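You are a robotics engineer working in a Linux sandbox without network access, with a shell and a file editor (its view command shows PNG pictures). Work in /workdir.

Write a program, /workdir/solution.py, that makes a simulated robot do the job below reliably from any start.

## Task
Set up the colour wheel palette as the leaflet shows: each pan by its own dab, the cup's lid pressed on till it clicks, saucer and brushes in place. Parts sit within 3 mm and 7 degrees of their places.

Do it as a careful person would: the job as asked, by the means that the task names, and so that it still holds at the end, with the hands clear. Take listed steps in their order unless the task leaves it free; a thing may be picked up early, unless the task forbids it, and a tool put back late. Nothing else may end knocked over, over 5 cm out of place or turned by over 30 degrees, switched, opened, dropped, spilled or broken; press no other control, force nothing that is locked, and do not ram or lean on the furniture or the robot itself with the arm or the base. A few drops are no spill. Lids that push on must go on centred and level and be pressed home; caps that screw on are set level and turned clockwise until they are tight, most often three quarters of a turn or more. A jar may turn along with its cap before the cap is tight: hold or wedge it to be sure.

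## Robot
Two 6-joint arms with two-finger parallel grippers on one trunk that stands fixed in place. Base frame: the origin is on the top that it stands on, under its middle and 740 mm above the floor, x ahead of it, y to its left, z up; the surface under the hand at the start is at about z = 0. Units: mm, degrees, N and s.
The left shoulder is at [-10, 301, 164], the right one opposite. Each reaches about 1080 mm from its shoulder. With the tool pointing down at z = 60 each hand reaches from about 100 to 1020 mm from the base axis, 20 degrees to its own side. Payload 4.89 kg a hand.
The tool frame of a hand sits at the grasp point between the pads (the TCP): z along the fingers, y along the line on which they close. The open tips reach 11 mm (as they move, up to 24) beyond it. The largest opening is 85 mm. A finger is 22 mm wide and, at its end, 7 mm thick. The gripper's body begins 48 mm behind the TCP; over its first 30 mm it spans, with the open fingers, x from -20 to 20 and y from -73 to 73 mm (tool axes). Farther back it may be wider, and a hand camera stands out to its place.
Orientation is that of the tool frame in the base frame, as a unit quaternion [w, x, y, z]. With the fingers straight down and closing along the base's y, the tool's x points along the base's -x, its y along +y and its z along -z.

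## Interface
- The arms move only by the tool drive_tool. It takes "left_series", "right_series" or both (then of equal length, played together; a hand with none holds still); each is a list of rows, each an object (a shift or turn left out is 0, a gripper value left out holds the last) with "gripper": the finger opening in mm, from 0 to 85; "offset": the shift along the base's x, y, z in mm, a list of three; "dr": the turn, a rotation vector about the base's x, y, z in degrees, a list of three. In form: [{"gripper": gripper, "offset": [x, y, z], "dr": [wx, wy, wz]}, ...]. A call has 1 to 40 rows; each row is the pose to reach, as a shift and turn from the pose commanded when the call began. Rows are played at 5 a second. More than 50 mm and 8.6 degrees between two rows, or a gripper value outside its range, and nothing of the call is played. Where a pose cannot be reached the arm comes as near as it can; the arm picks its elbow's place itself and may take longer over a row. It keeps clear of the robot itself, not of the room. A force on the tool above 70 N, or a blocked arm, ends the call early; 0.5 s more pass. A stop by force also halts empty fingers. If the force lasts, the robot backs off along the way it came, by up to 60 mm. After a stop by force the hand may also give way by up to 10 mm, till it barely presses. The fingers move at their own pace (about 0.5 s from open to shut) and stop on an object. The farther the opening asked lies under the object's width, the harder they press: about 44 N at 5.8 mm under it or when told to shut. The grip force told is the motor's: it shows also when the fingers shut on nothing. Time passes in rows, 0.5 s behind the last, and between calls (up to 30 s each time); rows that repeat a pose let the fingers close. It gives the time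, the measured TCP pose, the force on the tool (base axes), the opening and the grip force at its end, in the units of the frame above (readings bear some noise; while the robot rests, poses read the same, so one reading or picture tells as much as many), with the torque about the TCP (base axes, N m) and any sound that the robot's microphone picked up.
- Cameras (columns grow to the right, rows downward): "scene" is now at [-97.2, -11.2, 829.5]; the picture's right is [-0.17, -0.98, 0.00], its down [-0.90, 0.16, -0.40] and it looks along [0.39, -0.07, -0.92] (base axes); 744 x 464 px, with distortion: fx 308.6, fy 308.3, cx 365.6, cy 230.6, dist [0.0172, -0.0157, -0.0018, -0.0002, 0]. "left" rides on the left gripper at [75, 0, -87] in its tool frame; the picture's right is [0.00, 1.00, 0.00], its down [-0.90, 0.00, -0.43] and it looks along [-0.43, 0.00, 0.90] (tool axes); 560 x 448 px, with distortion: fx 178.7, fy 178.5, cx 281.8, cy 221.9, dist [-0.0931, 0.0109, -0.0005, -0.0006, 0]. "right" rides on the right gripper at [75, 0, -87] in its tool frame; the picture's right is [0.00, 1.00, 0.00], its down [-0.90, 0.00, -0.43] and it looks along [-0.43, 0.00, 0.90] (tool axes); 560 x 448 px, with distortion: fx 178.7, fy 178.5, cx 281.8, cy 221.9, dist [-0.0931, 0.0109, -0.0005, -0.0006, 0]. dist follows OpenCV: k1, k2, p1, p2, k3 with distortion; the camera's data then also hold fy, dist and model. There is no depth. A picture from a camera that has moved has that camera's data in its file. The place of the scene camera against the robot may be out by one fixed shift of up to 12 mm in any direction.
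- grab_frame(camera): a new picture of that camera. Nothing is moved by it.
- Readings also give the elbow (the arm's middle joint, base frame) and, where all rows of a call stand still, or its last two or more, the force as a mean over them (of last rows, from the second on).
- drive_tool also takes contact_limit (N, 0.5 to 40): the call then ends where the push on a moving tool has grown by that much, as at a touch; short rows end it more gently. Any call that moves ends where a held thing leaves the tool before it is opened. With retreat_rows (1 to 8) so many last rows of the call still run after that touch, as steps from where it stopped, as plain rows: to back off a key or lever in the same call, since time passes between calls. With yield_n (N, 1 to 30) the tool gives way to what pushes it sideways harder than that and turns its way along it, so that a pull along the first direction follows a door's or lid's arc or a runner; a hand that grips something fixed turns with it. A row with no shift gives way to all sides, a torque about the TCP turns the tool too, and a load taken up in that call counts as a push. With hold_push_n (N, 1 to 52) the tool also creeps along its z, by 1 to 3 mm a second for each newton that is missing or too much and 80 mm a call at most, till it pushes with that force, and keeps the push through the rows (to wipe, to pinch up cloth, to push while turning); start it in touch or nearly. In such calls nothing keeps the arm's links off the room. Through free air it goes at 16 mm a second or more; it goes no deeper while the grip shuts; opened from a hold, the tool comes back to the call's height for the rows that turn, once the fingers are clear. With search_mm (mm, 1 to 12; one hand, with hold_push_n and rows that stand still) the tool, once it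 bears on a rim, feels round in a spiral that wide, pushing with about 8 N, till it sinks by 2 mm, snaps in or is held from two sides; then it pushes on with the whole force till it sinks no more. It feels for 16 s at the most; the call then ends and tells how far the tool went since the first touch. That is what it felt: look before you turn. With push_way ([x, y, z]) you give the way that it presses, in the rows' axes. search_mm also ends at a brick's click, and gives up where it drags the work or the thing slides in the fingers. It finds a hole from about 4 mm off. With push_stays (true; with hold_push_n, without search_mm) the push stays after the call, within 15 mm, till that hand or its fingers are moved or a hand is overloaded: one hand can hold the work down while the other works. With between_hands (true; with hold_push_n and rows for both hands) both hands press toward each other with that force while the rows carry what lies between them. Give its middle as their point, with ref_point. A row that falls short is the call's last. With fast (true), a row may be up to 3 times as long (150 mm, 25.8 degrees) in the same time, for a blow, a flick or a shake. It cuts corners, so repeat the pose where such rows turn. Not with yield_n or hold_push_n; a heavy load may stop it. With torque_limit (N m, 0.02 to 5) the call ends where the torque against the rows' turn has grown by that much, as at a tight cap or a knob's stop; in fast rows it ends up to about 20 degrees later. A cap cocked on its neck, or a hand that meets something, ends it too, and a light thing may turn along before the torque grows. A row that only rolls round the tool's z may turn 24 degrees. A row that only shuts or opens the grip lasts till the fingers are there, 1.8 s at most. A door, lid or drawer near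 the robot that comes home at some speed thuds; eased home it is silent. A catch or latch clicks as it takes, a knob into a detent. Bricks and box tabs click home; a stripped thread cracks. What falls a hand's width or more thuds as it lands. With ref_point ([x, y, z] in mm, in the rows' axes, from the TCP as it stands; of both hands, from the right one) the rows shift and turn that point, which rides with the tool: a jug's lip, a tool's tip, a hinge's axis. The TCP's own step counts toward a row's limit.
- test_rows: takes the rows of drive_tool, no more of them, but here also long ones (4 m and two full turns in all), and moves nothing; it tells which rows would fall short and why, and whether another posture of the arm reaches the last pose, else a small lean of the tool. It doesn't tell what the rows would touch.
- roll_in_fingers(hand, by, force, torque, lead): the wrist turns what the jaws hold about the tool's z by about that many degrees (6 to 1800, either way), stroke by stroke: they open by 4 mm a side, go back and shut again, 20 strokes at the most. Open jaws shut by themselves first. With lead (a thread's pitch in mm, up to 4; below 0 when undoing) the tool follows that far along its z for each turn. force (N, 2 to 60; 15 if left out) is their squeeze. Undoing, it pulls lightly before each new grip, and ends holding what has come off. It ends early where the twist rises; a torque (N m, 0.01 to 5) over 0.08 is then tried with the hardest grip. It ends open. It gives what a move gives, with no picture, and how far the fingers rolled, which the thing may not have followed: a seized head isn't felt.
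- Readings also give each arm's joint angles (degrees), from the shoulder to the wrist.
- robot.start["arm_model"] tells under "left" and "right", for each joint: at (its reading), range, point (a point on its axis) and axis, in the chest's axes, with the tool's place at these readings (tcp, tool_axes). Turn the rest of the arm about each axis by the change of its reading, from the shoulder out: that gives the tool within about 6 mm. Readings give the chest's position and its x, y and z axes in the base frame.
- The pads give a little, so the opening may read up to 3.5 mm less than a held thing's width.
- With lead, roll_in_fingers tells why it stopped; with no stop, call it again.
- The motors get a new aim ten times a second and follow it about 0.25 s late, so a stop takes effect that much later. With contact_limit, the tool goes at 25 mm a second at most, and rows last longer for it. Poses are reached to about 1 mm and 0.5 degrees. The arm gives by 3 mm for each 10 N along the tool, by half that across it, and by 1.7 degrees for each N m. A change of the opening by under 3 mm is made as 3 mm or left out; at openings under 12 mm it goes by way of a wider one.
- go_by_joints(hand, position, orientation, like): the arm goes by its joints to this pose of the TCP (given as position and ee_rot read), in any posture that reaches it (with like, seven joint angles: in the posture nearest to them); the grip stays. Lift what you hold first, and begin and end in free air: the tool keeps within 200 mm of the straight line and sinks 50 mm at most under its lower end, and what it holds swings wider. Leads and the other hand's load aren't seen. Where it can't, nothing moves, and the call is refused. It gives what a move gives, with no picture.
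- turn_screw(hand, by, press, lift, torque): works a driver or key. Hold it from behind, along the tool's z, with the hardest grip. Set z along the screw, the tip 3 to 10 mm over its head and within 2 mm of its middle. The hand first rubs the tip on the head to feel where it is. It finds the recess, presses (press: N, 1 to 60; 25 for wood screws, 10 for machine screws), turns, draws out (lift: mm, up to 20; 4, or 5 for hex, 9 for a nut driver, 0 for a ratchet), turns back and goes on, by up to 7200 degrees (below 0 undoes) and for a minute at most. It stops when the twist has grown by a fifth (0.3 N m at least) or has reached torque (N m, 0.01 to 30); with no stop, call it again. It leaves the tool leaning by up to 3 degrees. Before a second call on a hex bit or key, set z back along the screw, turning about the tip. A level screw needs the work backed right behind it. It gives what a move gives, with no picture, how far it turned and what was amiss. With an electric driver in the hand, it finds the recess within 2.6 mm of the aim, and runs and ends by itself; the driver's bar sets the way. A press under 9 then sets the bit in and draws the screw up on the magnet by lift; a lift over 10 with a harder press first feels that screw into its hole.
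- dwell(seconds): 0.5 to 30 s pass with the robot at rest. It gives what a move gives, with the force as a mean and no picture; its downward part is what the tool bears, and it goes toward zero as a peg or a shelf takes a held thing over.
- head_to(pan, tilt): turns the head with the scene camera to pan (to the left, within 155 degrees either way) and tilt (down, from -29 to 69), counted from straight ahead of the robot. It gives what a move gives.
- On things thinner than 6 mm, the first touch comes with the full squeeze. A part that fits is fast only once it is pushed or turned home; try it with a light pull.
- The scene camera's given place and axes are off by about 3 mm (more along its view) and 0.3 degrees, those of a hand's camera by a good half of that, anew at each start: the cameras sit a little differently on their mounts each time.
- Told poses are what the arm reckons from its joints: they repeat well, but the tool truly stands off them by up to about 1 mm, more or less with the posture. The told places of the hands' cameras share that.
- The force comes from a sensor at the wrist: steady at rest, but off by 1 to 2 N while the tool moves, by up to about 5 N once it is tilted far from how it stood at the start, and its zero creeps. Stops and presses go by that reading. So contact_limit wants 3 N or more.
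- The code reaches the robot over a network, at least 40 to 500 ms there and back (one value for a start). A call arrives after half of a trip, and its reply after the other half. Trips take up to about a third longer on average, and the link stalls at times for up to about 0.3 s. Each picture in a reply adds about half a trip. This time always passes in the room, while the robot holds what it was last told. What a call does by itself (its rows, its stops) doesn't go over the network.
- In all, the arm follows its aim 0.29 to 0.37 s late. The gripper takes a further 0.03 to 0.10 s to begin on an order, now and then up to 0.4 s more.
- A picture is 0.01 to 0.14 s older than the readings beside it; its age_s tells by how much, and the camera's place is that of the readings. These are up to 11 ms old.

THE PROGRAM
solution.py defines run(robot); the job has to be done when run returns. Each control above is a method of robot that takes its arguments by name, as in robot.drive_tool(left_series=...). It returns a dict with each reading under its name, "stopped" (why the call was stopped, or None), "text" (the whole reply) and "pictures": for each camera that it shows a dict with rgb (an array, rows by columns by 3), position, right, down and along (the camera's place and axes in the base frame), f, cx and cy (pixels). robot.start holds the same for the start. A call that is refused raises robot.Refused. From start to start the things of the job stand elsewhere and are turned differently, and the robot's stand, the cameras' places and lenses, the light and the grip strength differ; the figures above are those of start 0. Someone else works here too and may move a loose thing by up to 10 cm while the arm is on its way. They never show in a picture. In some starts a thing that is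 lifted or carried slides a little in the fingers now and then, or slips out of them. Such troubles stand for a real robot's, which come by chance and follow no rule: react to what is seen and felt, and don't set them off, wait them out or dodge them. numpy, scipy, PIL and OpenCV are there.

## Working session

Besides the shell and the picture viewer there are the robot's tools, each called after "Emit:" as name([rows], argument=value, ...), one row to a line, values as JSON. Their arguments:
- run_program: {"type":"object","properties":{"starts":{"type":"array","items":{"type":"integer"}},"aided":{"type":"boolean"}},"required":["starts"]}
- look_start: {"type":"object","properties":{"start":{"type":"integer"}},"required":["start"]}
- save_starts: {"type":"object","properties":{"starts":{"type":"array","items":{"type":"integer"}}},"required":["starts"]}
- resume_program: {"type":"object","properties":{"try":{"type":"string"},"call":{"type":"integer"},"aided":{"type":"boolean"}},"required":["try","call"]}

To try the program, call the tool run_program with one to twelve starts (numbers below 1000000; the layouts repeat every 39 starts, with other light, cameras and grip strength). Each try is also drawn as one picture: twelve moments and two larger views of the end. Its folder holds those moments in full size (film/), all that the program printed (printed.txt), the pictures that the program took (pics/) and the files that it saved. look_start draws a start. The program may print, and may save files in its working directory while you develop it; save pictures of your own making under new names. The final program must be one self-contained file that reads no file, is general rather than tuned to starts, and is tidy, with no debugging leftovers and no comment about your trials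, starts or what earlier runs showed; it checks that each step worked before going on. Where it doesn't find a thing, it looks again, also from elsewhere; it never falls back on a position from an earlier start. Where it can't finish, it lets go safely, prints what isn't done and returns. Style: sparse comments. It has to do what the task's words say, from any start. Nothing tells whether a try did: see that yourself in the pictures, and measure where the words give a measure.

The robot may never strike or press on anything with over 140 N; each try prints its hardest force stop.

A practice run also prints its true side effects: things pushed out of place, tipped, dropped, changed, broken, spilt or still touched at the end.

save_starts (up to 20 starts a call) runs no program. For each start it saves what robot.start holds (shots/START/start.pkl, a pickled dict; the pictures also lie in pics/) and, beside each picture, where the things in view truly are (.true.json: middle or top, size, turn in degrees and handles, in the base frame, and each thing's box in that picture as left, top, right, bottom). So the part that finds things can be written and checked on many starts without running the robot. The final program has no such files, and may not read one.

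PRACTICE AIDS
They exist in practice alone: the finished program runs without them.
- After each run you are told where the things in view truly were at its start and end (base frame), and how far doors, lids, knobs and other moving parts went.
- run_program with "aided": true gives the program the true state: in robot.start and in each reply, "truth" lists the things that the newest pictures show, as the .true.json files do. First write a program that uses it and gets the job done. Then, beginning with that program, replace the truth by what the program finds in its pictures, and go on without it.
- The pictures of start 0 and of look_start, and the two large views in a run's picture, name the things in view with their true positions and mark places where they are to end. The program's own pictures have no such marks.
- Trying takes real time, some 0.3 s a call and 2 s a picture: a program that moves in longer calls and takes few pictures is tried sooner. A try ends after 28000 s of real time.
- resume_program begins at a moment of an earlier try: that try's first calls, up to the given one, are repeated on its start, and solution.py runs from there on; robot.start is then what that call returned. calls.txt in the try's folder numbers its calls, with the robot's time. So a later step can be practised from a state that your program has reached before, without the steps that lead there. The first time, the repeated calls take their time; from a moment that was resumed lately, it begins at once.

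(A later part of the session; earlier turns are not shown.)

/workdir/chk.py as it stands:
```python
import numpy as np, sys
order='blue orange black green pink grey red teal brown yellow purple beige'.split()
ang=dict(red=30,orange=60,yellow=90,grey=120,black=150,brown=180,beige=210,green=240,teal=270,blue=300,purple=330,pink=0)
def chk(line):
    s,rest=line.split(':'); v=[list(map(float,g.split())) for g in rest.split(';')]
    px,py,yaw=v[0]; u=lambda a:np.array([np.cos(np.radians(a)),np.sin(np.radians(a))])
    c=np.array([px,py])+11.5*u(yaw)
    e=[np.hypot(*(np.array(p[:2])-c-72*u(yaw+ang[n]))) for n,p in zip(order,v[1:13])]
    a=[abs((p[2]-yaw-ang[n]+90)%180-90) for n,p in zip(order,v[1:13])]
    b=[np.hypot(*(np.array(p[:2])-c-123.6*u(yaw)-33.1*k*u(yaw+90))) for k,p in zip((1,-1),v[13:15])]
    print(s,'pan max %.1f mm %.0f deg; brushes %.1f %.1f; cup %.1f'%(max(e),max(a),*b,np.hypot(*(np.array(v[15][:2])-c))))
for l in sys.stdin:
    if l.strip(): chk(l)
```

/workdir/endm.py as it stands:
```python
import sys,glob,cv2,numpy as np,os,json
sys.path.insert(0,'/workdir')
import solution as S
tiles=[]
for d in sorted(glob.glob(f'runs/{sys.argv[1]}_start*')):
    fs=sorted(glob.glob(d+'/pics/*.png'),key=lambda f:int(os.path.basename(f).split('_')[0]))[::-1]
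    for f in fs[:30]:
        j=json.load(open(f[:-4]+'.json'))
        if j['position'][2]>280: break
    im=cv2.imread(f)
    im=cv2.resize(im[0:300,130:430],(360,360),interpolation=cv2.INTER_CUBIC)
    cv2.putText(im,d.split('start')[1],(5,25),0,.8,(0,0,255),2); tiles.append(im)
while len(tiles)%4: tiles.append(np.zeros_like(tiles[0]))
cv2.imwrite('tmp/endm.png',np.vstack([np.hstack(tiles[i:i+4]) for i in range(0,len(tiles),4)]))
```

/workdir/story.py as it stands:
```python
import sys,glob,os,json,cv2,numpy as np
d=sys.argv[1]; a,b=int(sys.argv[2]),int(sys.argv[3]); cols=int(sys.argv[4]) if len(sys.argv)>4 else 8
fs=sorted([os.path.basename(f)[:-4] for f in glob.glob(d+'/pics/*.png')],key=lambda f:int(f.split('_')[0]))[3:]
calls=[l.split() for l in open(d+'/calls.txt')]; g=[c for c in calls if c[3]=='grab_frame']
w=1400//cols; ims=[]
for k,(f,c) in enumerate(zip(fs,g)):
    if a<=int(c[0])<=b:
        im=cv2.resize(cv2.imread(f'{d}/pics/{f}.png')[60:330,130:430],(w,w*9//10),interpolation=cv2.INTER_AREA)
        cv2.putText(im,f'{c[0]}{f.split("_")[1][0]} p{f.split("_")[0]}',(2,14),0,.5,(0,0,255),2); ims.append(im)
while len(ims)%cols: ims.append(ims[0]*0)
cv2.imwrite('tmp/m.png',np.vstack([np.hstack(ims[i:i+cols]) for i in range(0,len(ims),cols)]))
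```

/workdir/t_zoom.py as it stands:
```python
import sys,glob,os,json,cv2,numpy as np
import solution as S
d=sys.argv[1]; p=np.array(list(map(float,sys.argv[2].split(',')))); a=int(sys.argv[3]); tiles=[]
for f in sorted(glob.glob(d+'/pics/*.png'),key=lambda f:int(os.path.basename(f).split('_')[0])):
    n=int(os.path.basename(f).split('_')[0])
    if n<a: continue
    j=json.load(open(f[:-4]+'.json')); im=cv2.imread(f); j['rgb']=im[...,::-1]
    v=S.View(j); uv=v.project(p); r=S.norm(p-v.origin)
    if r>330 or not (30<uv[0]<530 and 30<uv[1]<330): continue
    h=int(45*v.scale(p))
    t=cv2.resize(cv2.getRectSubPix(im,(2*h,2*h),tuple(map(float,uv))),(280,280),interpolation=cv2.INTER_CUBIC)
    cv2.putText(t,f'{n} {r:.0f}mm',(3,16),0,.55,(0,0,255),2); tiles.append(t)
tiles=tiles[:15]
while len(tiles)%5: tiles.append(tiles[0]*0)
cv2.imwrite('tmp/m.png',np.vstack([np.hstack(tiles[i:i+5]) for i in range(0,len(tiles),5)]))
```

Emit:
run_program(starts=[50718,50704,50706,50710,50713,50717,50721,50723,50727,50730,50734,50738])

```text
start 50718: the program ran to its end; ended at 982 s after 602 calls; force stops 0; side effects: none; picture: runs/079_start50718/film.png
truly, at the start (base frame, mm): colour wheel palette middle [261.0, 6.0, 18.0], turned -5.0 degrees; blue paint pan middle [191.0, 327.0, 14.0], turned 172.0 degrees; orange paint pan middle [214.0, 275.0, 14.0], turned 5.0 degrees; black paint pan middle [243.0, 224.0, 14.0], turned -84.0 degrees; green paint pan middle [270.0, 388.0, 13.0], turned 93.0 degrees; pink paint pan middle [268.0, 316.0, 14.0], turned 79.0 degrees; grey paint pan middle [330.0, 170.0, 12.0], turned -177.0 degrees; red paint pan middle [181.0, -229.0, 11.0], turned -140.0 degrees; teal paint pan middle [246.0, -297.0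, 14.0], turned -69.0 degrees; yellow paint pan middle [315.0, -255.0, 14.0], turned 39.0 degrees; purple paint pan middle [335.0, -326.0, 14.0], turned 83.0 degrees; beige paint pan middle [353.0, -430.0, 11.0], turned 176.0 degrees; wash brush middle [373.0, -326.0, 76.0], turned -91.0 degrees; quill brush middle [372.0, -388.0, 76.0], turned -91.0 degrees; water cup middle [379.0, 253.0, 28.0], turned 99.0 degrees; glazed saucer middle [387.0, -230.0, 15.0], turned 120.0 degrees
truly, at the end (base frame, mm): colour wheel palette middle [258.0, 5.0, 18.0], turned -6.0 degrees; blue paint pan middle [299.0, -62.0, 17.0], turned 113.0 degrees; orange paint pan middle [312.0, 62.0, 17.0], turned -126.0 degrees; black paint pan middle [212.0, 46.0, 17.0], turned -36.0 degrees; green paint pan middle [227.0, -54.0, 17.0], turned 53.0 degrees; pink paint pan middle [341.0, -4.0, 17.0], turned -7.0 degrees; grey paint pan middle [241.0, 70.0, 17.0], turned 114.0 degrees; red paint pan middle [336.0, 33.0, 17.0], turned -156.0 degrees; teal paint pan middle [262.0, -68.0, 17.0], turned -96.0 degrees; brown paint pan middle [198.0, 12.0, 17.0], turned -5.0 degrees; yellow paint pan middle [278.0, 75.0, 17.0], turned 84.0 degrees; purple paint pan middle [328.0, -38.0, 17.0], turned 144.0 degrees; beige paint pan middle [204.0, -25.0, 17.0], turned -156.0 degrees; wash brush middle [396.0, 23.0, 79.0], turned -96.0 degrees; quill brush middle [389.0, -43.0, 79.0], turned -97.0 degrees; water cup middle [270.0, 4.0, 31.0], turned 92.0 degrees
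Everything is in its place.

start 50704: the program ran to its end; ended at 725 s after 551 calls; force stops 0; side effects: none; picture: runs/079_start50704/film.png
truly, at the start (base frame, mm): colour wheel palette middle [309.0, -87.0, 18.0], turned -88.0 degrees; blue paint pan middle [221.0, 339.0, 12.0], turned 97.0 degrees; orange paint pan middle [185.0, 247.0, 14.0], turned -132.0 degrees; black paint pan middle [179.0, 176.0, 14.0], turned 69.0 degrees; green paint pan middle [280.0, 290.0, 14.0], turned -16.0 degrees; pink paint pan middle [332.0, 191.0, 14.0], turned 93.0 degrees; grey paint pan middle [324.0, 134.0, 14.0], turned -80.0 degrees; red paint pan middle [244.0, -346.0, 14.0], turned -102.0 degrees; teal paint pan middle [233.0, -410.0, 14.0], turned -121.0 degrees; brown paint pan middle [211.0, -482.0, 14.0], turned 130.0 degrees; yellow paint pan middle [300.0, -333.0, 14.0], turned 20.0 degrees; purple paint pan middle [293.0, -385.0, 14.0], turned 0.0 degrees; beige paint pan middle [303.0, -452.0, 14.0], turned 19.0 degrees; wash brush middle [369.0, -385.0, 76.0], turned -81.0 degrees; quill brush middle [378.0, -446.0, 76.0], turned -81.0 degrees; water cup middle [382.0, 117.0, 28.0], turned 7.0 degrees
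truly, at the end (base frame, mm): colour wheel palette middle [309.0, -87.0, 18.0], turned -88.0 degrees; blue paint pan middle [248.0, -136.0, 17.0], turned -148.0 degrees; orange paint pan middle [373.0, -132.0, 17.0], turned 152.0 degrees; black paint pan middle [344.0, -35.0, 17.0], turned 61.0 degrees; green paint pan middle [246.0, -64.0, 17.0], turned -28.0 degrees; pink paint pan middle [311.0, -170.0, 17.0], turned 91.0 degrees; grey paint pan middle [371.0, -61.0, 17.0], turned -148.0 degrees; red paint pan middle [348.0, -160.0, 17.0], turned -58.0 degrees; teal paint pan middle [238.0, -101.0, 17.0], turned 2.0 degrees; brown paint pan middle [308.0, -27.0, 17.0], turned -88.0 degrees; yellow paint pan middle [381.0, -96.0, 17.0], turned 1.0 degrees; purple paint pan middle [276.0, -162.0, 17.0], turned 61.0 degrees; beige paint pan middle [272.0, -37.0, 17.0], turned -59.0 degrees; wash brush middle [346.0, -221.0, 79.0], turned -89.0 degrees; quill brush middle [280.0, -224.0, 79.0], turned -50.0 degrees; water cup middle [310.0, -98.0, 31.0], turned -2.0 degrees
blue pan: it is not where it was
Everything is in its place.

start 50706: the program ran to its end; ended at 709 s after 540 calls; force stops 0; side effects: none; picture: runs/079_start50706/film.png
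truly, at the start (base frame, mm): colour wheel palette middle [300.0, -10.0, 18.0], turned 98.0 degrees; blue paint pan middle [236.0, 339.0, 14.0], turned -71.0 degrees; orange paint pan middle [217.0, 280.0, 14.0], turned 2.0 degrees; black paint pan middle [243.0, 231.0, 14.0], turned -94.0 degrees; green paint pan middle [287.0, 348.0, 14.0], turned -13.0 degrees; pink paint pan middle [287.0, 280.0, 14.0], turned -1.0 degrees; grey paint pan middle [287.0, 212.0, 14.0], turned 4.0 degrees; red paint pan middle [190.0, -253.0, 14.0], turned 26.0 degrees; teal paint pan middle [236.0, -324.0, 14.0], turned -118.0 degrees; brown paint pan middle [243.0, -380.0, 14.0], turned -67.0 degrees; yellow paint pan middle [270.0, -247.0, 14.0], turned 127.0 degrees; purple paint pan middle [308.0, -324.0, 14.0], turned -54.0 degrees; beige paint pan middle [284.0, -438.0, 11.0], turned -38.0 degrees; wash brush middle [362.0, -332.0, 76.0], turned -90.0 degrees; quill brush middle [362.0, -394.0, 76.0], turned -90.0 degrees; water cup middle [372.0, 202.0, 28.0], turned -72.0 degrees
truly, at the end (base frame, mm): colour wheel palette middle [299.0, -11.0, 18.0], turned 97.0 degrees; blue paint pan middle [354.0, 44.0, 17.0], turned -142.0 degrees; orange paint pan middle [231.0, 28.0, 17.0], turned -23.0 degrees; black paint pan middle [270.0, -66.0, 17.0], turned -112.0 degrees; green paint pan middle [364.0, -27.0, 17.0], turned -22.0 degrees; pink paint pan middle [288.0, 72.0, 17.0], turned -83.0 degrees; grey paint pan middle [240.0, -44.0, 17.0], turned 38.0 degrees; red paint pan middle [253.0, 58.0, 17.0], turned 127.0 degrees; teal paint pan middle [368.0, 10.0, 17.0], turned 8.0 degrees; brown paint pan middle [307.0, -71.0, 17.0], turned -82.0 degrees; yellow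 paint pan middle [226.0, -8.0, 17.0], turned -173.0 degrees; purple paint pan middle [325.0, 67.0, 17.0], turned -112.0 degrees; beige paint pan middle [341.0, -57.0, 17.0], turned -52.0 degrees; wash brush middle [248.0, 119.0, 79.0], turned -91.0 degrees; quill brush middle [313.0, 127.0, 79.0], turned -93.0 degrees; water cup middle [298.0, 0.0, 31.0], turned -75.0 degrees
black pan: it slipped out of the fingers
Everything is in its place.

start 50710: the program ran to its end; ended at 835 s after 595 calls; force stops 0; side effects: none; picture: runs/079_start50710/film.png
truly, at the start (base frame, mm): colour wheel palette middle [318.0, -27.0, 18.0], turned -89.0 degrees; blue paint pan middle [226.0, 383.0, 14.0], turned -165.0 degrees; orange paint pan middle [237.0, 289.0, 14.0], turned -164.0 degrees; black paint pan middle [215.0, 219.0, 14.0], turned 8.0 degrees; green paint pan middle [278.0, 366.0, 14.0], turned -149.0 degrees; pink paint pan middle [349.0, 328.0, 14.0], turned 173.0 degrees; grey paint pan middle [328.0, 245.0, 14.0], turned 33.0 degrees; red paint pan middle [214.0, -224.0, 14.0], turned -173.0 degrees; teal paint pan middle [172.0, -350.0, 11.0], turned -100.0 degrees; brown paint pan middle [214.0, -420.0, 14.0], turned 89.0 degrees; yellow paint pan middle [310.0, -237.0, 14.0], turned 93.0 degrees; purple paint pan middle [307.0, -298.0, 14.0], turned -148.0 degrees; beige paint pan middle [288.0, -417.0, 14.0], turned -142.0 degrees; wash brush middle [362.0, -332.0, 76.0], turned -90.0 degrees; quill brush middle [362.0, -394.0, 76.0], turned -90.0 degrees; water cup middle [415.0, 257.0, 26.0], turned -4.0 degrees
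truly, at the end (base frame, mm): colour wheel palette middle [312.0, -27.0, 18.0], turned -91.0 degrees; blue paint pan middle [249.0, -74.0, 17.0], turned 29.0 degrees; orange paint pan middle [373.0, -75.0, 17.0], turned 149.0 degrees; black paint pan middle [349.0, 23.0, 17.0], turned 59.0 degrees; green paint pan middle [251.0, -2.0, 17.0], turned 149.0 degrees; pink paint pan middle [310.0, -110.0, 17.0], turned 89.0 degrees; grey paint pan middle [374.0, -4.0, 17.0], turned 29.0 degrees; red paint pan middle [347.0, -101.0, 17.0], turned -61.0 degrees; teal paint pan middle [240.0, -37.0, 17.0], turned 178.0 degrees; brown paint pan middle [314.0, 33.0, 17.0], turned 89.0 degrees; yellow paint pan middle [383.0, -40.0, 17.0], turned 179.0 degrees; purple paint pan middle [275.0, -100.0, 17.0], turned -121.0 degrees; beige paint pan middle [277.0, 25.0, 17.0], turned -61.0 degrees; wash brush middle [342.0, -163.0, 79.0], turned -82.0 degrees; quill brush middle [277.0, -161.0, 79.0], turned -81.0 degrees; water cup middle [312.0, -40.0, 31.0], turned 8.0 degrees
blue pan: it does not go in
purple pan: it is not where it was
Everything is in its place.

start 50713: the program ran to its end; ended at 834 s after 589 calls; force stops 0; side effects: none; picture: runs/079_start50713/film.png
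truly, at the start (base frame, mm): colour wheel palette middle [309.0, -22.0, 18.0], turned -95.0 degrees; blue paint pan middle [188.0, 397.0, 11.0], turned -154.0 degrees; orange paint pan middle [187.0, 299.0, 14.0], turned -69.0 degrees; black paint pan middle [221.0, 213.0, 14.0], turned 13.0 degrees; green paint pan middle [298.0, 367.0, 14.0], turned 112.0 degrees; pink paint pan middle [290.0, 282.0, 14.0], turned 0.0 degrees; grey paint pan middle [294.0, 184.0, 14.0], turned -19.0 degrees; red paint pan middle [234.0, -246.0, 14.0], turned -139.0 degrees; teal paint pan middle [233.0, -308.0, 14.0], turned -10.0 degrees; brown paint pan middle [226.0, -398.0, 14.0], turned 130.0 degrees; yellow paint pan middle [287.0, -252.0, 14.0], turned -8.0 degrees; purple paint pan middle [307.0, -343.0, 14.0], turned -122.0 degrees; beige paint pan middle [334.0, -438.0, 12.0], turned 130.0 degrees; wash brush middle [362.0, -332.0, 76.0], turned -90.0 degrees; quill brush middle [362.0, -394.0, 76.0], turned -90.0 degrees; water cup middle [366.0, 215.0, 28.0], turned -89.0 degrees
truly, at the end (base frame, mm): colour wheel palette middle [310.0, -25.0, 18.0], turned -94.0 degrees; blue paint pan middle [244.0, -67.0, 17.0], turned 26.0 degrees; orange paint pan middle [368.0, -77.0, 17.0], turned 146.0 degrees; black paint pan middle [350.0, 23.0, 17.0], turned -125.0 degrees; green paint pan middle [250.0, 4.0, 17.0], turned -35.0 degrees; pink paint pan middle [303.0, -108.0, 17.0], turned -94.0 degrees; grey paint pan middle [373.0, -6.0, 17.0], turned 26.0 degrees; red paint pan middle [340.0, -101.0, 17.0], turned -64.0 degrees; teal paint pan middle [238.0, -31.0, 17.0], turned -4.0 degrees; brown paint pan middle [314.0, 35.0, 17.0], turned 86.0 degrees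; yellow paint pan middle [380.0, -42.0, 17.0], turned -4.0 degrees; purple paint pan middle [268.0, -95.0, 17.0], turned -124.0 degrees; beige paint pan middle [278.0, 29.0, 17.0], turned -65.0 degrees; wash brush middle [332.0, -162.0, 79.0], turned -83.0 degrees; quill brush middle [267.0, -157.0, 79.0], turned -84.0 degrees; water cup middle [308.0, -37.0, 31.0], turned -83.0 degrees
saucer: it does not go in
Everything is in its place.

start 50717: the program ran to its end; ended at 768 s after 566 calls; force stops 0; side effects: none; picture: runs/079_start50717/film.png
truly, at the start (base frame, mm): colour wheel palette middle [299.0, -15.0, 18.0], turned -87.0 degrees; blue paint pan middle [188.0, 329.0, 14.0], turned -21.0 degrees; orange paint pan middle [237.0, 295.0, 14.0], turned -110.0 degrees; black paint pan middle [213.0, 229.0, 14.0], turned 11.0 degrees; green paint pan middle [273.0, 367.0, 14.0], turned -130.0 degrees; pink paint pan middle [299.0, 280.0, 14.0], turned -23.0 degrees; grey paint pan middle [283.0, 228.0, 14.0], turned 3.0 degrees; red paint pan middle [189.0, -224.0, 14.0], turned 29.0 degrees; teal paint pan middle [247.0, -297.0, 14.0], turned -55.0 degrees; brown paint pan middle [212.0, -381.0, 14.0], turned 53.0 degrees; yellow paint pan middle [289.0, -222.0, 14.0], turned 97.0 degrees; purple paint pan middle [327.0, -289.0, 14.0], turned -18.0 degrees; beige paint pan middle [362.0, -418.0, 12.0], turned 137.0 degrees; wash brush middle [372.0, -312.0, 76.0], turned -86.0 degrees; quill brush middle [377.0, -373.0, 76.0], turned -86.0 degrees; water cup middle [346.0, 211.0, 28.0], turned 148.0 degrees
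truly, at the end (base frame, mm): colour wheel palette middle [297.0, -17.0, 18.0], turned -88.0 degrees; blue paint pan middle [237.0, -67.0, 17.0], turned -147.0 degrees; orange paint pan middle [361.0, -62.0, 17.0], turned 152.0 degrees; black paint pan middle [332.0, 35.0, 17.0], turned 62.0 degrees; green paint pan middle [234.0, 5.0, 17.0], turned 152.0 degrees; pink paint pan middle [301.0, -100.0, 17.0], turned -88.0 degrees; grey paint pan middle [359.0, 11.0, 17.0], turned 32.0 degrees; red paint pan middle [336.0, -90.0, 17.0], turned 122.0 degrees; teal paint pan middle [226.0, -32.0, 17.0], turned 3.0 degrees; brown paint pan middle [294.0, 43.0, 17.0], turned -88.0 degrees; yellow paint pan middle [370.0, -26.0, 17.0], turned -178.0 degrees; purple paint pan middle [265.0, -92.0, 17.0], turned 63.0 degrees; beige paint pan middle [259.0, 32.0, 17.0], turned 122.0 degrees; wash brush middle [336.0, -150.0, 79.0], turned -94.0 degrees; quill brush middle [270.0, -154.0, 79.0], turned -94.0 degrees; water cup middle [297.0, -28.0, 31.0], turned 140.0 degrees
Everything is in its place.

start 50721: the program ran to its end; ended at 967 s after 607 calls; force stops 0; side effects: none; picture: runs/079_start50721/film.png
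truly, at the start (base frame, mm): colour wheel palette middle [311.0, -129.0, 18.0], turned -95.0 degrees; blue paint pan middle [236.0, 249.0, 14.0], turned -26.0 degrees; orange paint pan middle [172.0, 201.0, 11.0], turned -92.0 degrees; black paint pan middle [189.0, 126.0, 14.0], turned -101.0 degrees; green paint pan middle [318.0, 288.0, 13.0], turned 96.0 degrees; pink paint pan middle [287.0, 180.0, 14.0], turned -1.0 degrees; grey paint pan middle [270.0, 111.0, 14.0], turned -29.0 degrees; red paint pan middle [193.0, -341.0, 14.0], turned -134.0 degrees; teal paint pan middle [208.0, -432.0, 14.0], turned -79.0 degrees; brown paint pan middle [258.0, -538.0, 11.0], turned -12.0 degrees; yellow paint pan middle [249.0, -342.0, 14.0], turned 115.0 degrees; purple paint pan middle [297.0, -421.0, 14.0], turned -154.0 degrees; beige paint pan middle [287.0, -488.0, 14.0], turned 11.0 degrees; wash brush middle [362.0, -432.0, 76.0], turned -90.0 degrees; quill brush middle [362.0, -494.0, 76.0], turned -90.0 degrees; water cup middle [362.0, 112.0, 28.0], turned -90.0 degrees
truly, at the end (base frame, mm): colour wheel palette middle [309.0, -127.0, 18.0], turned -95.0 degrees; blue paint pan middle [242.0, -169.0, 17.0], turned -155.0 degrees; orange paint pan middle [367.0, -180.0, 17.0], turned -35.0 degrees; black paint pan middle [349.0, -80.0, 17.0], turned -125.0 degrees; green paint pan middle [249.0, -98.0, 17.0], turned 145.0 degrees; pink paint pan middle [302.0, -211.0, 17.0], turned -95.0 degrees; grey paint pan middle [373.0, -108.0, 17.0], turned 25.0 degrees; red paint pan middle [338.0, -204.0, 17.0], turned -65.0 degrees; teal paint pan middle [237.0, -133.0, 17.0], turned -5.0 degrees; brown paint pan middle [314.0, -67.0, 17.0], turned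 -95.0 degrees; yellow paint pan middle [379.0, -145.0, 17.0], turned 175.0 degrees; purple paint pan middle [267.0, -197.0, 17.0], turned -125.0 degrees; beige paint pan middle [278.0, -73.0, 17.0], turned 115.0 degrees; wash brush middle [330.0, -265.0, 79.0], turned -86.0 degrees; quill brush middle [264.0, -259.0, 79.0], turned -65.0 degrees; water cup middle [308.0, -140.0, 31.0], turned -89.0 degrees
red pan: stopped in row 7 (right hand): the held thing left the tool; the commanded pose is now the measured one
yellow pan: it is not where it was
Everything is in its place.

start 50723: the program ran to its end; ended at 936 s after 685 calls; force stops 0; side effects: none; picture: runs/079_start50723/film.png
truly, at the start (base frame, mm): colour wheel palette middle [311.0, -19.0, 18.0], turned -90.0 degrees; blue paint pan middle [195.0, 349.0, 14.0], turned -71.0 degrees; orange paint pan middle [203.0, 284.0, 14.0], turned -68.0 degrees; black paint pan middle [175.0, 221.0, 12.0], turned -22.0 degrees; green paint pan middle [284.0, 363.0, 14.0], turned -148.0 degrees; pink paint pan middle [258.0, 273.0, 14.0], turned 133.0 degrees; grey paint pan middle [286.0, 200.0, 14.0], turned 0.0 degrees; red paint pan middle [204.0, -218.0, 14.0], turned 59.0 degrees; teal paint pan middle [217.0, -320.0, 14.0], turned -12.0 degrees; brown paint pan middle [217.0, -371.0, 14.0], turned 162.0 degrees; yellow paint pan middle [267.0, -241.0, 14.0], turned 109.0 degrees; purple paint pan middle [315.0, -313.0, 14.0], turned 146.0 degrees; beige paint pan middle [321.0, -428.0, 13.0], turned 52.0 degrees; wash brush middle [362.0, -332.0, 76.0], turned -90.0 degrees; quill brush middle [362.0, -394.0, 76.0], turned -90.0 degrees; water cup middle [349.0, 216.0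, 28.0], turned 13.0 degrees
truly, at the end (base frame, mm): colour wheel palette middle [309.0, -23.0, 18.0], turned -89.0 degrees; blue paint pan middle [247.0, -70.0, 17.0], turned 31.0 degrees; orange paint pan middle [372.0, -69.0, 17.0], turned -29.0 degrees; black paint pan middle [344.0, 28.0, 17.0], turned -120.0 degrees; green paint pan middle [246.0, 1.0, 17.0], turned 151.0 degrees; pink paint pan middle [310.0, -106.0, 17.0], turned 91.0 degrees; grey paint pan middle [372.0, 2.0, 17.0], turned -149.0 degrees; red paint pan middle [345.0, -96.0, 17.0], turned -60.0 degrees; teal paint pan middle [237.0, -35.0, 17.0], turned 0.0 degrees; brown paint pan middle [309.0, 38.0, 17.0], turned -89.0 degrees; yellow paint pan middle [381.0, -33.0, 17.0], turned -180.0 degrees; purple paint pan middle [274.0, -97.0, 17.0], turned -119.0 degrees; beige paint pan middle [272.0, 28.0, 17.0], turned 120.0 degrees; wash brush middle [343.0, -157.0, 79.0], turned -100.0 degrees; quill brush middle [277.0, -158.0, 79.0], turned -39.0 degrees; water cup middle [309.0, -34.0, 31.0], turned 4.0 degrees
teal pan: the looks at it do not agree
Everything is in its place.

start 50727: the program ran to its end; ended at 915 s after 554 calls; force stops 0; side effects: none; picture: runs/079_start50727/film.png
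truly, at the start (base frame, mm): colour wheel palette middle [302.0, -20.0, 18.0], turned -90.0 degrees; blue paint pan middle [212.0, 394.0, 14.0], turned 140.0 degrees; orange paint pan middle [212.0, 294.0, 14.0], turned -5.0 degrees; black paint pan middle [181.0, 205.0, 14.0], turned -53.0 degrees; green paint pan middle [330.0, 319.0, 14.0], turned 88.0 degrees; pink paint pan middle [282.0, 285.0, 14.0], turned -8.0 degrees; grey paint pan middle [251.0, 211.0, 14.0], turned 69.0 degrees; red paint pan middle [184.0, -244.0, 14.0], turned 19.0 degrees; yellow paint pan middle [244.0, -211.0, 13.0], turned -160.0 degrees; purple paint pan middle [287.0, -320.0, 14.0], turned -9.0 degrees; beige paint pan middle [326.0, -438.0, 11.0], turned 171.0 degrees; wash brush middle [362.0, -332.0, 76.0], turned -90.0 degrees; quill brush middle [362.0, -394.0, 76.0], turned -90.0 degrees; water cup middle [367.0, 186.0, 28.0], turned -99.0 degrees; glazed saucer middle [391.0, -223.0, 15.0], turned -31.0 degrees; splash lid middle [397.0, 289.0, 12.0], turned -172.0 degrees
truly, at the end (base frame, mm): colour wheel palette middle [301.0, -20.0, 18.0], turned -92.0 degrees; blue paint pan middle [237.0, -65.0, 17.0], turned -152.0 degrees; orange paint pan middle [361.0, -69.0, 17.0], turned -32.0 degrees; black paint pan middle [339.0, 29.0, 17.0], turned 58.0 degrees; green paint pan middle [239.0, 7.0, 17.0], turned -33.0 degrees; pink paint pan middle [297.0, -103.0, 17.0], turned -92.0 degrees; grey paint pan middle [364.0, 2.0, 17.0], turned 27.0 degrees; red paint pan middle [334.0, -95.0, 17.0], turned 117.0 degrees; teal paint pan middle [228.0, -29.0, 17.0], turned 178.0 degrees; brown paint pan middle [304.0, 41.0, 17.0], turned -92.0 degrees; yellow paint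 pan middle [372.0, -34.0, 17.0], turned 178.0 degrees; purple paint pan middle [262.0, -93.0, 17.0], turned 58.0 degrees; beige paint pan middle [266.0, 33.0, 17.0], turned 118.0 degrees; wash brush middle [328.0, -156.0, 79.0], turned -83.0 degrees; quill brush middle [262.0, -154.0, 79.0], turned -82.0 degrees; water cup middle [300.0, -31.0, 31.0], turned -91.0 degrees
Everything is in its place.

start 50730: the program ran to its end; ended at 830 s after 565 calls; force stops 0; side effects: none; picture: runs/079_start50730/film.png
truly, at the start (base frame, mm): colour wheel palette middle [302.0, -120.0, 18.0], turned -90.0 degrees; blue paint pan middle [172.0, 263.0, 11.0], turned 98.0 degrees; orange paint pan middle [226.0, 159.0, 14.0], turned 13.0 degrees; black paint pan middle [213.0, 71.0, 12.0], turned -81.0 degrees; green paint pan middle [269.0, 271.0, 14.0], turned 145.0 degrees; pink paint pan middle [321.0, 172.0, 14.0], turned -156.0 degrees; grey paint pan middle [287.0, 114.0, 14.0], turned 3.0 degrees; red paint pan middle [171.0, -349.0, 12.0], turned 58.0 degrees; teal paint pan middle [227.0, -444.0, 14.0], turned -22.0 degrees; brown paint pan middle [173.0, -487.0, 12.0], turned 67.0 degrees; yellow paint pan middle [280.0, -309.0, 13.0], turned 117.0 degrees; purple paint pan middle [305.0, -414.0, 14.0], turned -159.0 degrees; beige paint pan middle [283.0, -520.0, 14.0], turned -99.0 degrees; wash brush middle [362.0, -432.0, 76.0], turned -90.0 degrees; quill brush middle [362.0, -494.0, 76.0], turned -90.0 degrees; water cup middle [362.0, 114.0, 28.0], turned -90.0 degrees
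truly, at the end (base frame, mm): colour wheel palette middle [299.0, -122.0, 18.0], turned -90.0 degrees; blue paint pan middle [237.0, -171.0, 17.0], turned -150.0 degrees; orange paint pan middle [362.0, -170.0, 17.0], turned -30.0 degrees; black paint pan middle [336.0, -72.0, 17.0], turned 60.0 degrees; green paint pan middle [238.0, -98.0, 20.0], turned -30.0 degrees; pink paint pan middle [300.0, -206.0, 17.0], turned 90.0 degrees; grey paint pan middle [363.0, -98.0, 17.0], turned 30.0 degrees; red paint pan middle [336.0, -196.0, 17.0], turned 120.0 degrees; teal paint pan middle [228.0, -134.0, 17.0], turned 1.0 degrees; brown paint pan middle [300.0, -62.0, 17.0], turned -90.0 degrees; yellow paint pan middle [372.0, -134.0, 17.0], turned 0.0 degrees; purple paint pan middle [264.0, -196.0, 17.0], turned -120.0 degrees; beige paint pan middle [264.0, -72.0, 17.0], turned 120.0 degrees; wash brush middle [333.0, -257.0, 79.0], turned -101.0 degrees; quill brush middle [266.0, -257.0, 79.0], turned -80.0 degrees; water cup middle [299.0, -133.0, 31.0], turned -99.0 degrees
Everything is in its place.

start 50734: the program ran to its end; ended at 919 s after 533 calls; force stops 0; side effects: none; picture: runs/079_start50734/film.png
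truly, at the start (base frame, mm): colour wheel palette middle [302.0, -20.0, 18.0], turned -90.0 degrees; blue paint pan middle [200.0, 381.0, 14.0], turned 68.0 degrees; orange paint pan middle [213.0, 298.0, 14.0], turned -8.0 degrees; black paint pan middle [197.0, 196.0, 14.0], turned -86.0 degrees; green paint pan middle [277.0, 333.0, 14.0], turned 112.0 degrees; pink paint pan middle [318.0, 271.0, 14.0], turned -74.0 degrees; grey paint pan middle [240.0, 182.0, 13.0], turned 52.0 degrees; red paint pan middle [173.0, -225.0, 12.0], turned -118.0 degrees; teal paint pan middle [173.0, -294.0, 12.0], turned -52.0 degrees; brown paint pan middle [207.0, -397.0, 14.0], turned -119.0 degrees; yellow paint pan middle [317.0, -204.0, 11.0], turned 171.0 degrees; purple paint pan middle [312.0, -325.0, 14.0], turned -83.0 degrees; beige paint pan middle [266.0, -402.0, 14.0], turned 161.0 degrees; wash brush middle [362.0, -332.0, 76.0], turned -90.0 degrees; quill brush middle [362.0, -394.0, 76.0], turned -90.0 degrees; water cup middle [401.0, 232.0, 26.0], turned -88.0 degrees
truly, at the end (base frame, mm): colour wheel palette middle [300.0, -23.0, 18.0], turned -90.0 degrees; blue paint pan middle [237.0, -70.0, 17.0], turned 30.0 degrees; orange paint pan middle [362.0, -70.0, 17.0], turned -30.0 degrees; black paint pan middle [336.0, 28.0, 17.0], turned -120.0 degrees; green paint pan middle [238.0, 2.0, 17.0], turned 150.0 degrees; pink paint pan middle [300.0, -107.0, 17.0], turned -90.0 degrees; grey paint pan middle [363.0, 2.0, 17.0], turned 29.0 degrees; red paint pan middle [336.0, -97.0, 17.0], turned -60.0 degrees; teal paint pan middle [228.0, -34.0, 17.0], turned 179.0 degrees; brown paint pan middle [300.0, 37.0, 17.0], turned -90.0 degrees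; yellow paint pan middle [372.0, -35.0, 17.0], turned 180.0 degrees; purple paint pan middle [264.0, -96.0, 17.0], turned -120.0 degrees; beige paint pan middle [265.0, 28.0, 17.0], turned 120.0 degrees; wash brush middle [332.0, -159.0, 79.0], turned -61.0 degrees; quill brush middle [266.0, -157.0, 79.0], turned -80.0 degrees; water cup middle [300.0, -35.0, 31.0], turned -79.0 degrees
Everything is in its place.

start 50738: the program ran to its end; ended at 777 s after 548 calls; force stops 0; side effects: none; picture: runs/079_start50738/film.png
truly, at the start (base frame, mm): colour wheel palette middle [317.0, -23.0, 18.0], turned -89.0 degrees; blue paint pan middle [212.0, 391.0, 13.0], turned -138.0 degrees; orange paint pan middle [214.0, 287.0, 14.0], turned -97.0 degrees; black paint pan middle [201.0, 240.0, 14.0], turned 151.0 degrees; green paint pan middle [299.0, 381.0, 14.0], turned 46.0 degrees; pink paint pan middle [272.0, 280.0, 14.0], turned -3.0 degrees; grey paint pan middle [271.0, 198.0, 14.0], turned -40.0 degrees; red paint pan middle [215.0, -232.0, 14.0], turned -105.0 degrees; teal paint pan middle [195.0, -297.0, 14.0], turned -68.0 degrees; brown paint pan middle [212.0, -366.0, 14.0], turned -12.0 degrees; yellow paint pan middle [287.0, -252.0, 14.0], turned -8.0 degrees; purple paint pan middle [306.0, -341.0, 14.0], turned 17.0 degrees; beige paint pan middle [234.0, -433.0, 12.0], turned -157.0 degrees; wash brush middle [362.0, -332.0, 76.0], turned -90.0 degrees; quill brush middle [362.0, -394.0, 76.0], turned -90.0 degrees; water cup middle [338.0, 193.0, 28.0], turned 146.0 degrees
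truly, at the end (base frame, mm): colour wheel palette middle [318.0, -26.0, 18.0], turned -88.0 degrees; blue paint pan middle [256.0, -75.0, 17.0], turned -148.0 degrees; orange paint pan middle [381.0, -72.0, 17.0], turned 151.0 degrees; black paint pan middle [352.0, 26.0, 17.0], turned 61.0 degrees; green paint pan middle [254.0, -4.0, 17.0], turned 152.0 degrees; pink paint pan middle [320.0, -110.0, 17.0], turned -88.0 degrees; grey paint pan middle [379.0, 0.0, 17.0], turned 32.0 degrees; red paint pan middle [356.0, -98.0, 17.0], turned -58.0 degrees; teal paint pan middle [246.0, -40.0, 17.0], turned 2.0 degrees; brown paint pan middle [316.0, 35.0, 17.0], turned -88.0 degrees; yellow paint pan middle [390.0, -35.0, 17.0], turned 2.0 degrees; purple paint pan middle [284.0, -100.0, 17.0], turned 62.0 degrees; beige paint pan middle [280.0, 24.0, 17.0], turned 121.0 degrees; wash brush middle [354.0, -160.0, 79.0], turned -98.0 degrees; quill brush middle [288.0, -162.0, 79.0], turned -98.0 degrees; water cup middle [318.0, -37.0, 31.0], turned 138.0 degrees
beige pan: it is not where it was
Everything is in its place.
```

```bash
cd /workdir && python3 chk.py <<'E'
50718: 258 5 -6;299 -62 113;312 62 -126;212 46 -36;227 -54 53;341 -4 -7;241 70 114;336 33 -156;262 -68 -96;198 12 -5;278 75 84;328 -38 144;204 -25 -156;396 23;389 -43;270 4
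50704: 309 -87 -88;248 -136 -148;373 -132 152;344 -35 61;246 -64 -28;311 -170 91;371 -61 -148;348 -160 -58;238 -101 2;308 -27 -88;381 -96 1;276 -162 61;272 -37 -59;346 -221;280 -224;310 -98
50706: 299 -11 97;354 44 -142;231 28 -23;270 -66 -112;364 -27 -22;288 72 -83;240 -44 38;253 58 127;368 10 8;307 -71 -82;226 -8 -173;325 67 -112;341 -57 -52;248 119;313 127;298 0
50710: 312 -27 -91;249 -74 29;373 -75 149;349 23 59;251 -2 149;310 -110 89;374 -4 29;347 -101 -61;240 -37 178;314 33 89;383 -40 179;275 -100 -121;277 25 -61;342 -163;277 -161;312 -40
50713: 310 -25 -94;244 -67 26;368 -77 146;350 23 -125;250 4 -35;303 -108 -94;373 -6 26;340 -101 -64;238 -31 -4;314 35 86;380 -42 -4;268 -95 -124;278 29 -65;332 -162;267 -157;308 -37
50717: 297 -17 -88;237 -67 -147;361 -62 152;332 35 62;234 5 152;301 -100 -88;359 11 32;336 -90 122;226 -32 3;294 43 -88;370 -26 -178;265 -92 63;259 32 122;336 -150;270 -154;297 -28
50721: 309 -127 -95;242 -169 -155;367 -180 -35;349 -80 -125;249 -98 145;302 -211 -95;373 -108 25;338 -204 -65;237 -133 -5;314 -67 -95;379 -145 175;267 -197 -125;278 -73 115;330 -265;264 -259;308 -140
50723: 309 -23 -89;247 -70 31;372 -69 -29;344 28 -120;246 1 151;310 -106 91;372 2 -149;345 -96 -60;237 -35 0;309 38 -89;381 -33 -180;274 -97 -119;272 28 120;343 -157;277 -158;309 -34
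50727: 301 -20 -92;237 -65 -152;361 -69 -32;339 29 58;239 7 -33;297 -103 -92;364 2 27;334 -95 117;228 -29 178;304 41 -92;372 -34 178;262 -93 58;266 33 118;328 -156;262 -154;300 -31
50730: 299 -122 -90;237 -171 -150;362 -170 -30;336 -72 60;238 -98 -30;300 -206 90;363 -98 30;336 -196 120;228 -134 1;300 -62 -90;372 -134 0;264 -196 -120;264 -72 120;333 -257;266 -257;299 -133
50734: 300 -23 -90;237 -70 30;362 -70 -30;336 28 -120;238 2 150;300 -107 -90;363 2 29;336 -97 -60;228 -34 179;300 37 -90;372 -35 180;264 -96 -120;265 28 120;332 -159;266 -157;300 -35
50738: 318 -26 -88;256 -75 -148;381 -72 151;352 26 61;254 -4 152;320 -110 -88;379 0 32;356 -98 -58;246 -40 2;316 35 -88;390 -35 2;284 -100 62;280 24 121;354 -160;288 -162;318 -37
E
python3 endm.py 079; python3 t_zoom.py runs/079_start50730 238,-98,22 255; cp tmp/m.png tmp/m1.png; python3 story.py runs/079_start50730 215 330 8; cat t_ck5.py | head -60; ls -la tmp/ck_*.pkl
```

```text
50718 pan max 1.1 mm 1 deg; brushes 0.8 1.0; cup 0.6
50704 pan max 1.2 mm 1 deg; brushes 0.8 1.0; cup 0.8
50706 pan max 1.3 mm 1 deg; brushes 1.7 2.4; cup 0.6
50710 pan max 1.1 mm 1 deg; brushes 0.8 0.7; cup 1.5
50713 pan max 1.5 mm 1 deg; brushes 1.6 0.7; cup 1.3
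50717 pan max 1.4 mm 1 deg; brushes 1.5 1.6; cup 0.6
50721 pan max 1.1 mm 0 deg; brushes 0.6 0.4; cup 1.5
50723 pan max 1.7 mm 1 deg; brushes 1.5 1.4; cup 0.5
50727 pan max 1.2 mm 1 deg; brushes 1.4 1.2; cup 0.8
50730 pan max 1.7 mm 1 deg; brushes 0.9 0.1; cup 0.5
50734 pan max 1.0 mm 1 deg; brushes 1.4 1.4; cup 0.5
50738 pan max 1.5 mm 1 deg; brushes 1.8 1.6; cup 0.6
from t_ck import *
import os
E=pickle.load(open('tmp/neg_s.pkl','rb'));ims=[]
for key in ('070_start42900','070_start42907','064_start27314','066_start31237','070_start42911'):
    e=[e for e in E if e['name']=='saucer' and e['d'].endswith(key)][0];j=job(e['pal']);p=[q for q in j.parts if q.name=='saucer'][0];seat=j.seat(p)
    n0=int(e['files'][0][0].split('_')[0]);W=[];h=e['files'][0][0].split('_')[1]
    for f in sorted(glob.glob(e['d']+f'/pics/*_{h}.png'),key=lambda f:int(os.path.basename(f).split('_')[0])):
        f=os.path.basename(f)[:-4];n=int(f.split('_')[0])
        if n<n0: continue
        v=load(e['d'],f,55 if n<n0+9 else 20,e['shift'],e['white']);v.raw=v.rgb.clip(0,255).astype(np.uint8)
        if v.sample(apply(seat,ring(24,18)))[1].mean()>.8 and norm(v.origin-seat[:3,3])<330: v.f=f;W.append(v)
    W=W[:6]
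    for v in W:
        j.place_palette([v],j.palette_coords());seat=j.seat(p)
        ims.append(crop(v,p.middle(seat),[((255,0,0),apply(seat,ring(24,18,20)))],W=220,mm=80,label=f'{key[-5:]} {v.f}'))
    ims+=[ims[0]*0]*(6-len(W))
save(ims,6,'tmp/m.png')
-rw-r--r-- 1 agent agent 609580 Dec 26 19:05 tmp/ck_neg.pkl
-rw-r--r-- 1 agent agent 100643 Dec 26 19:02 tmp/ck_pos.pkl
```

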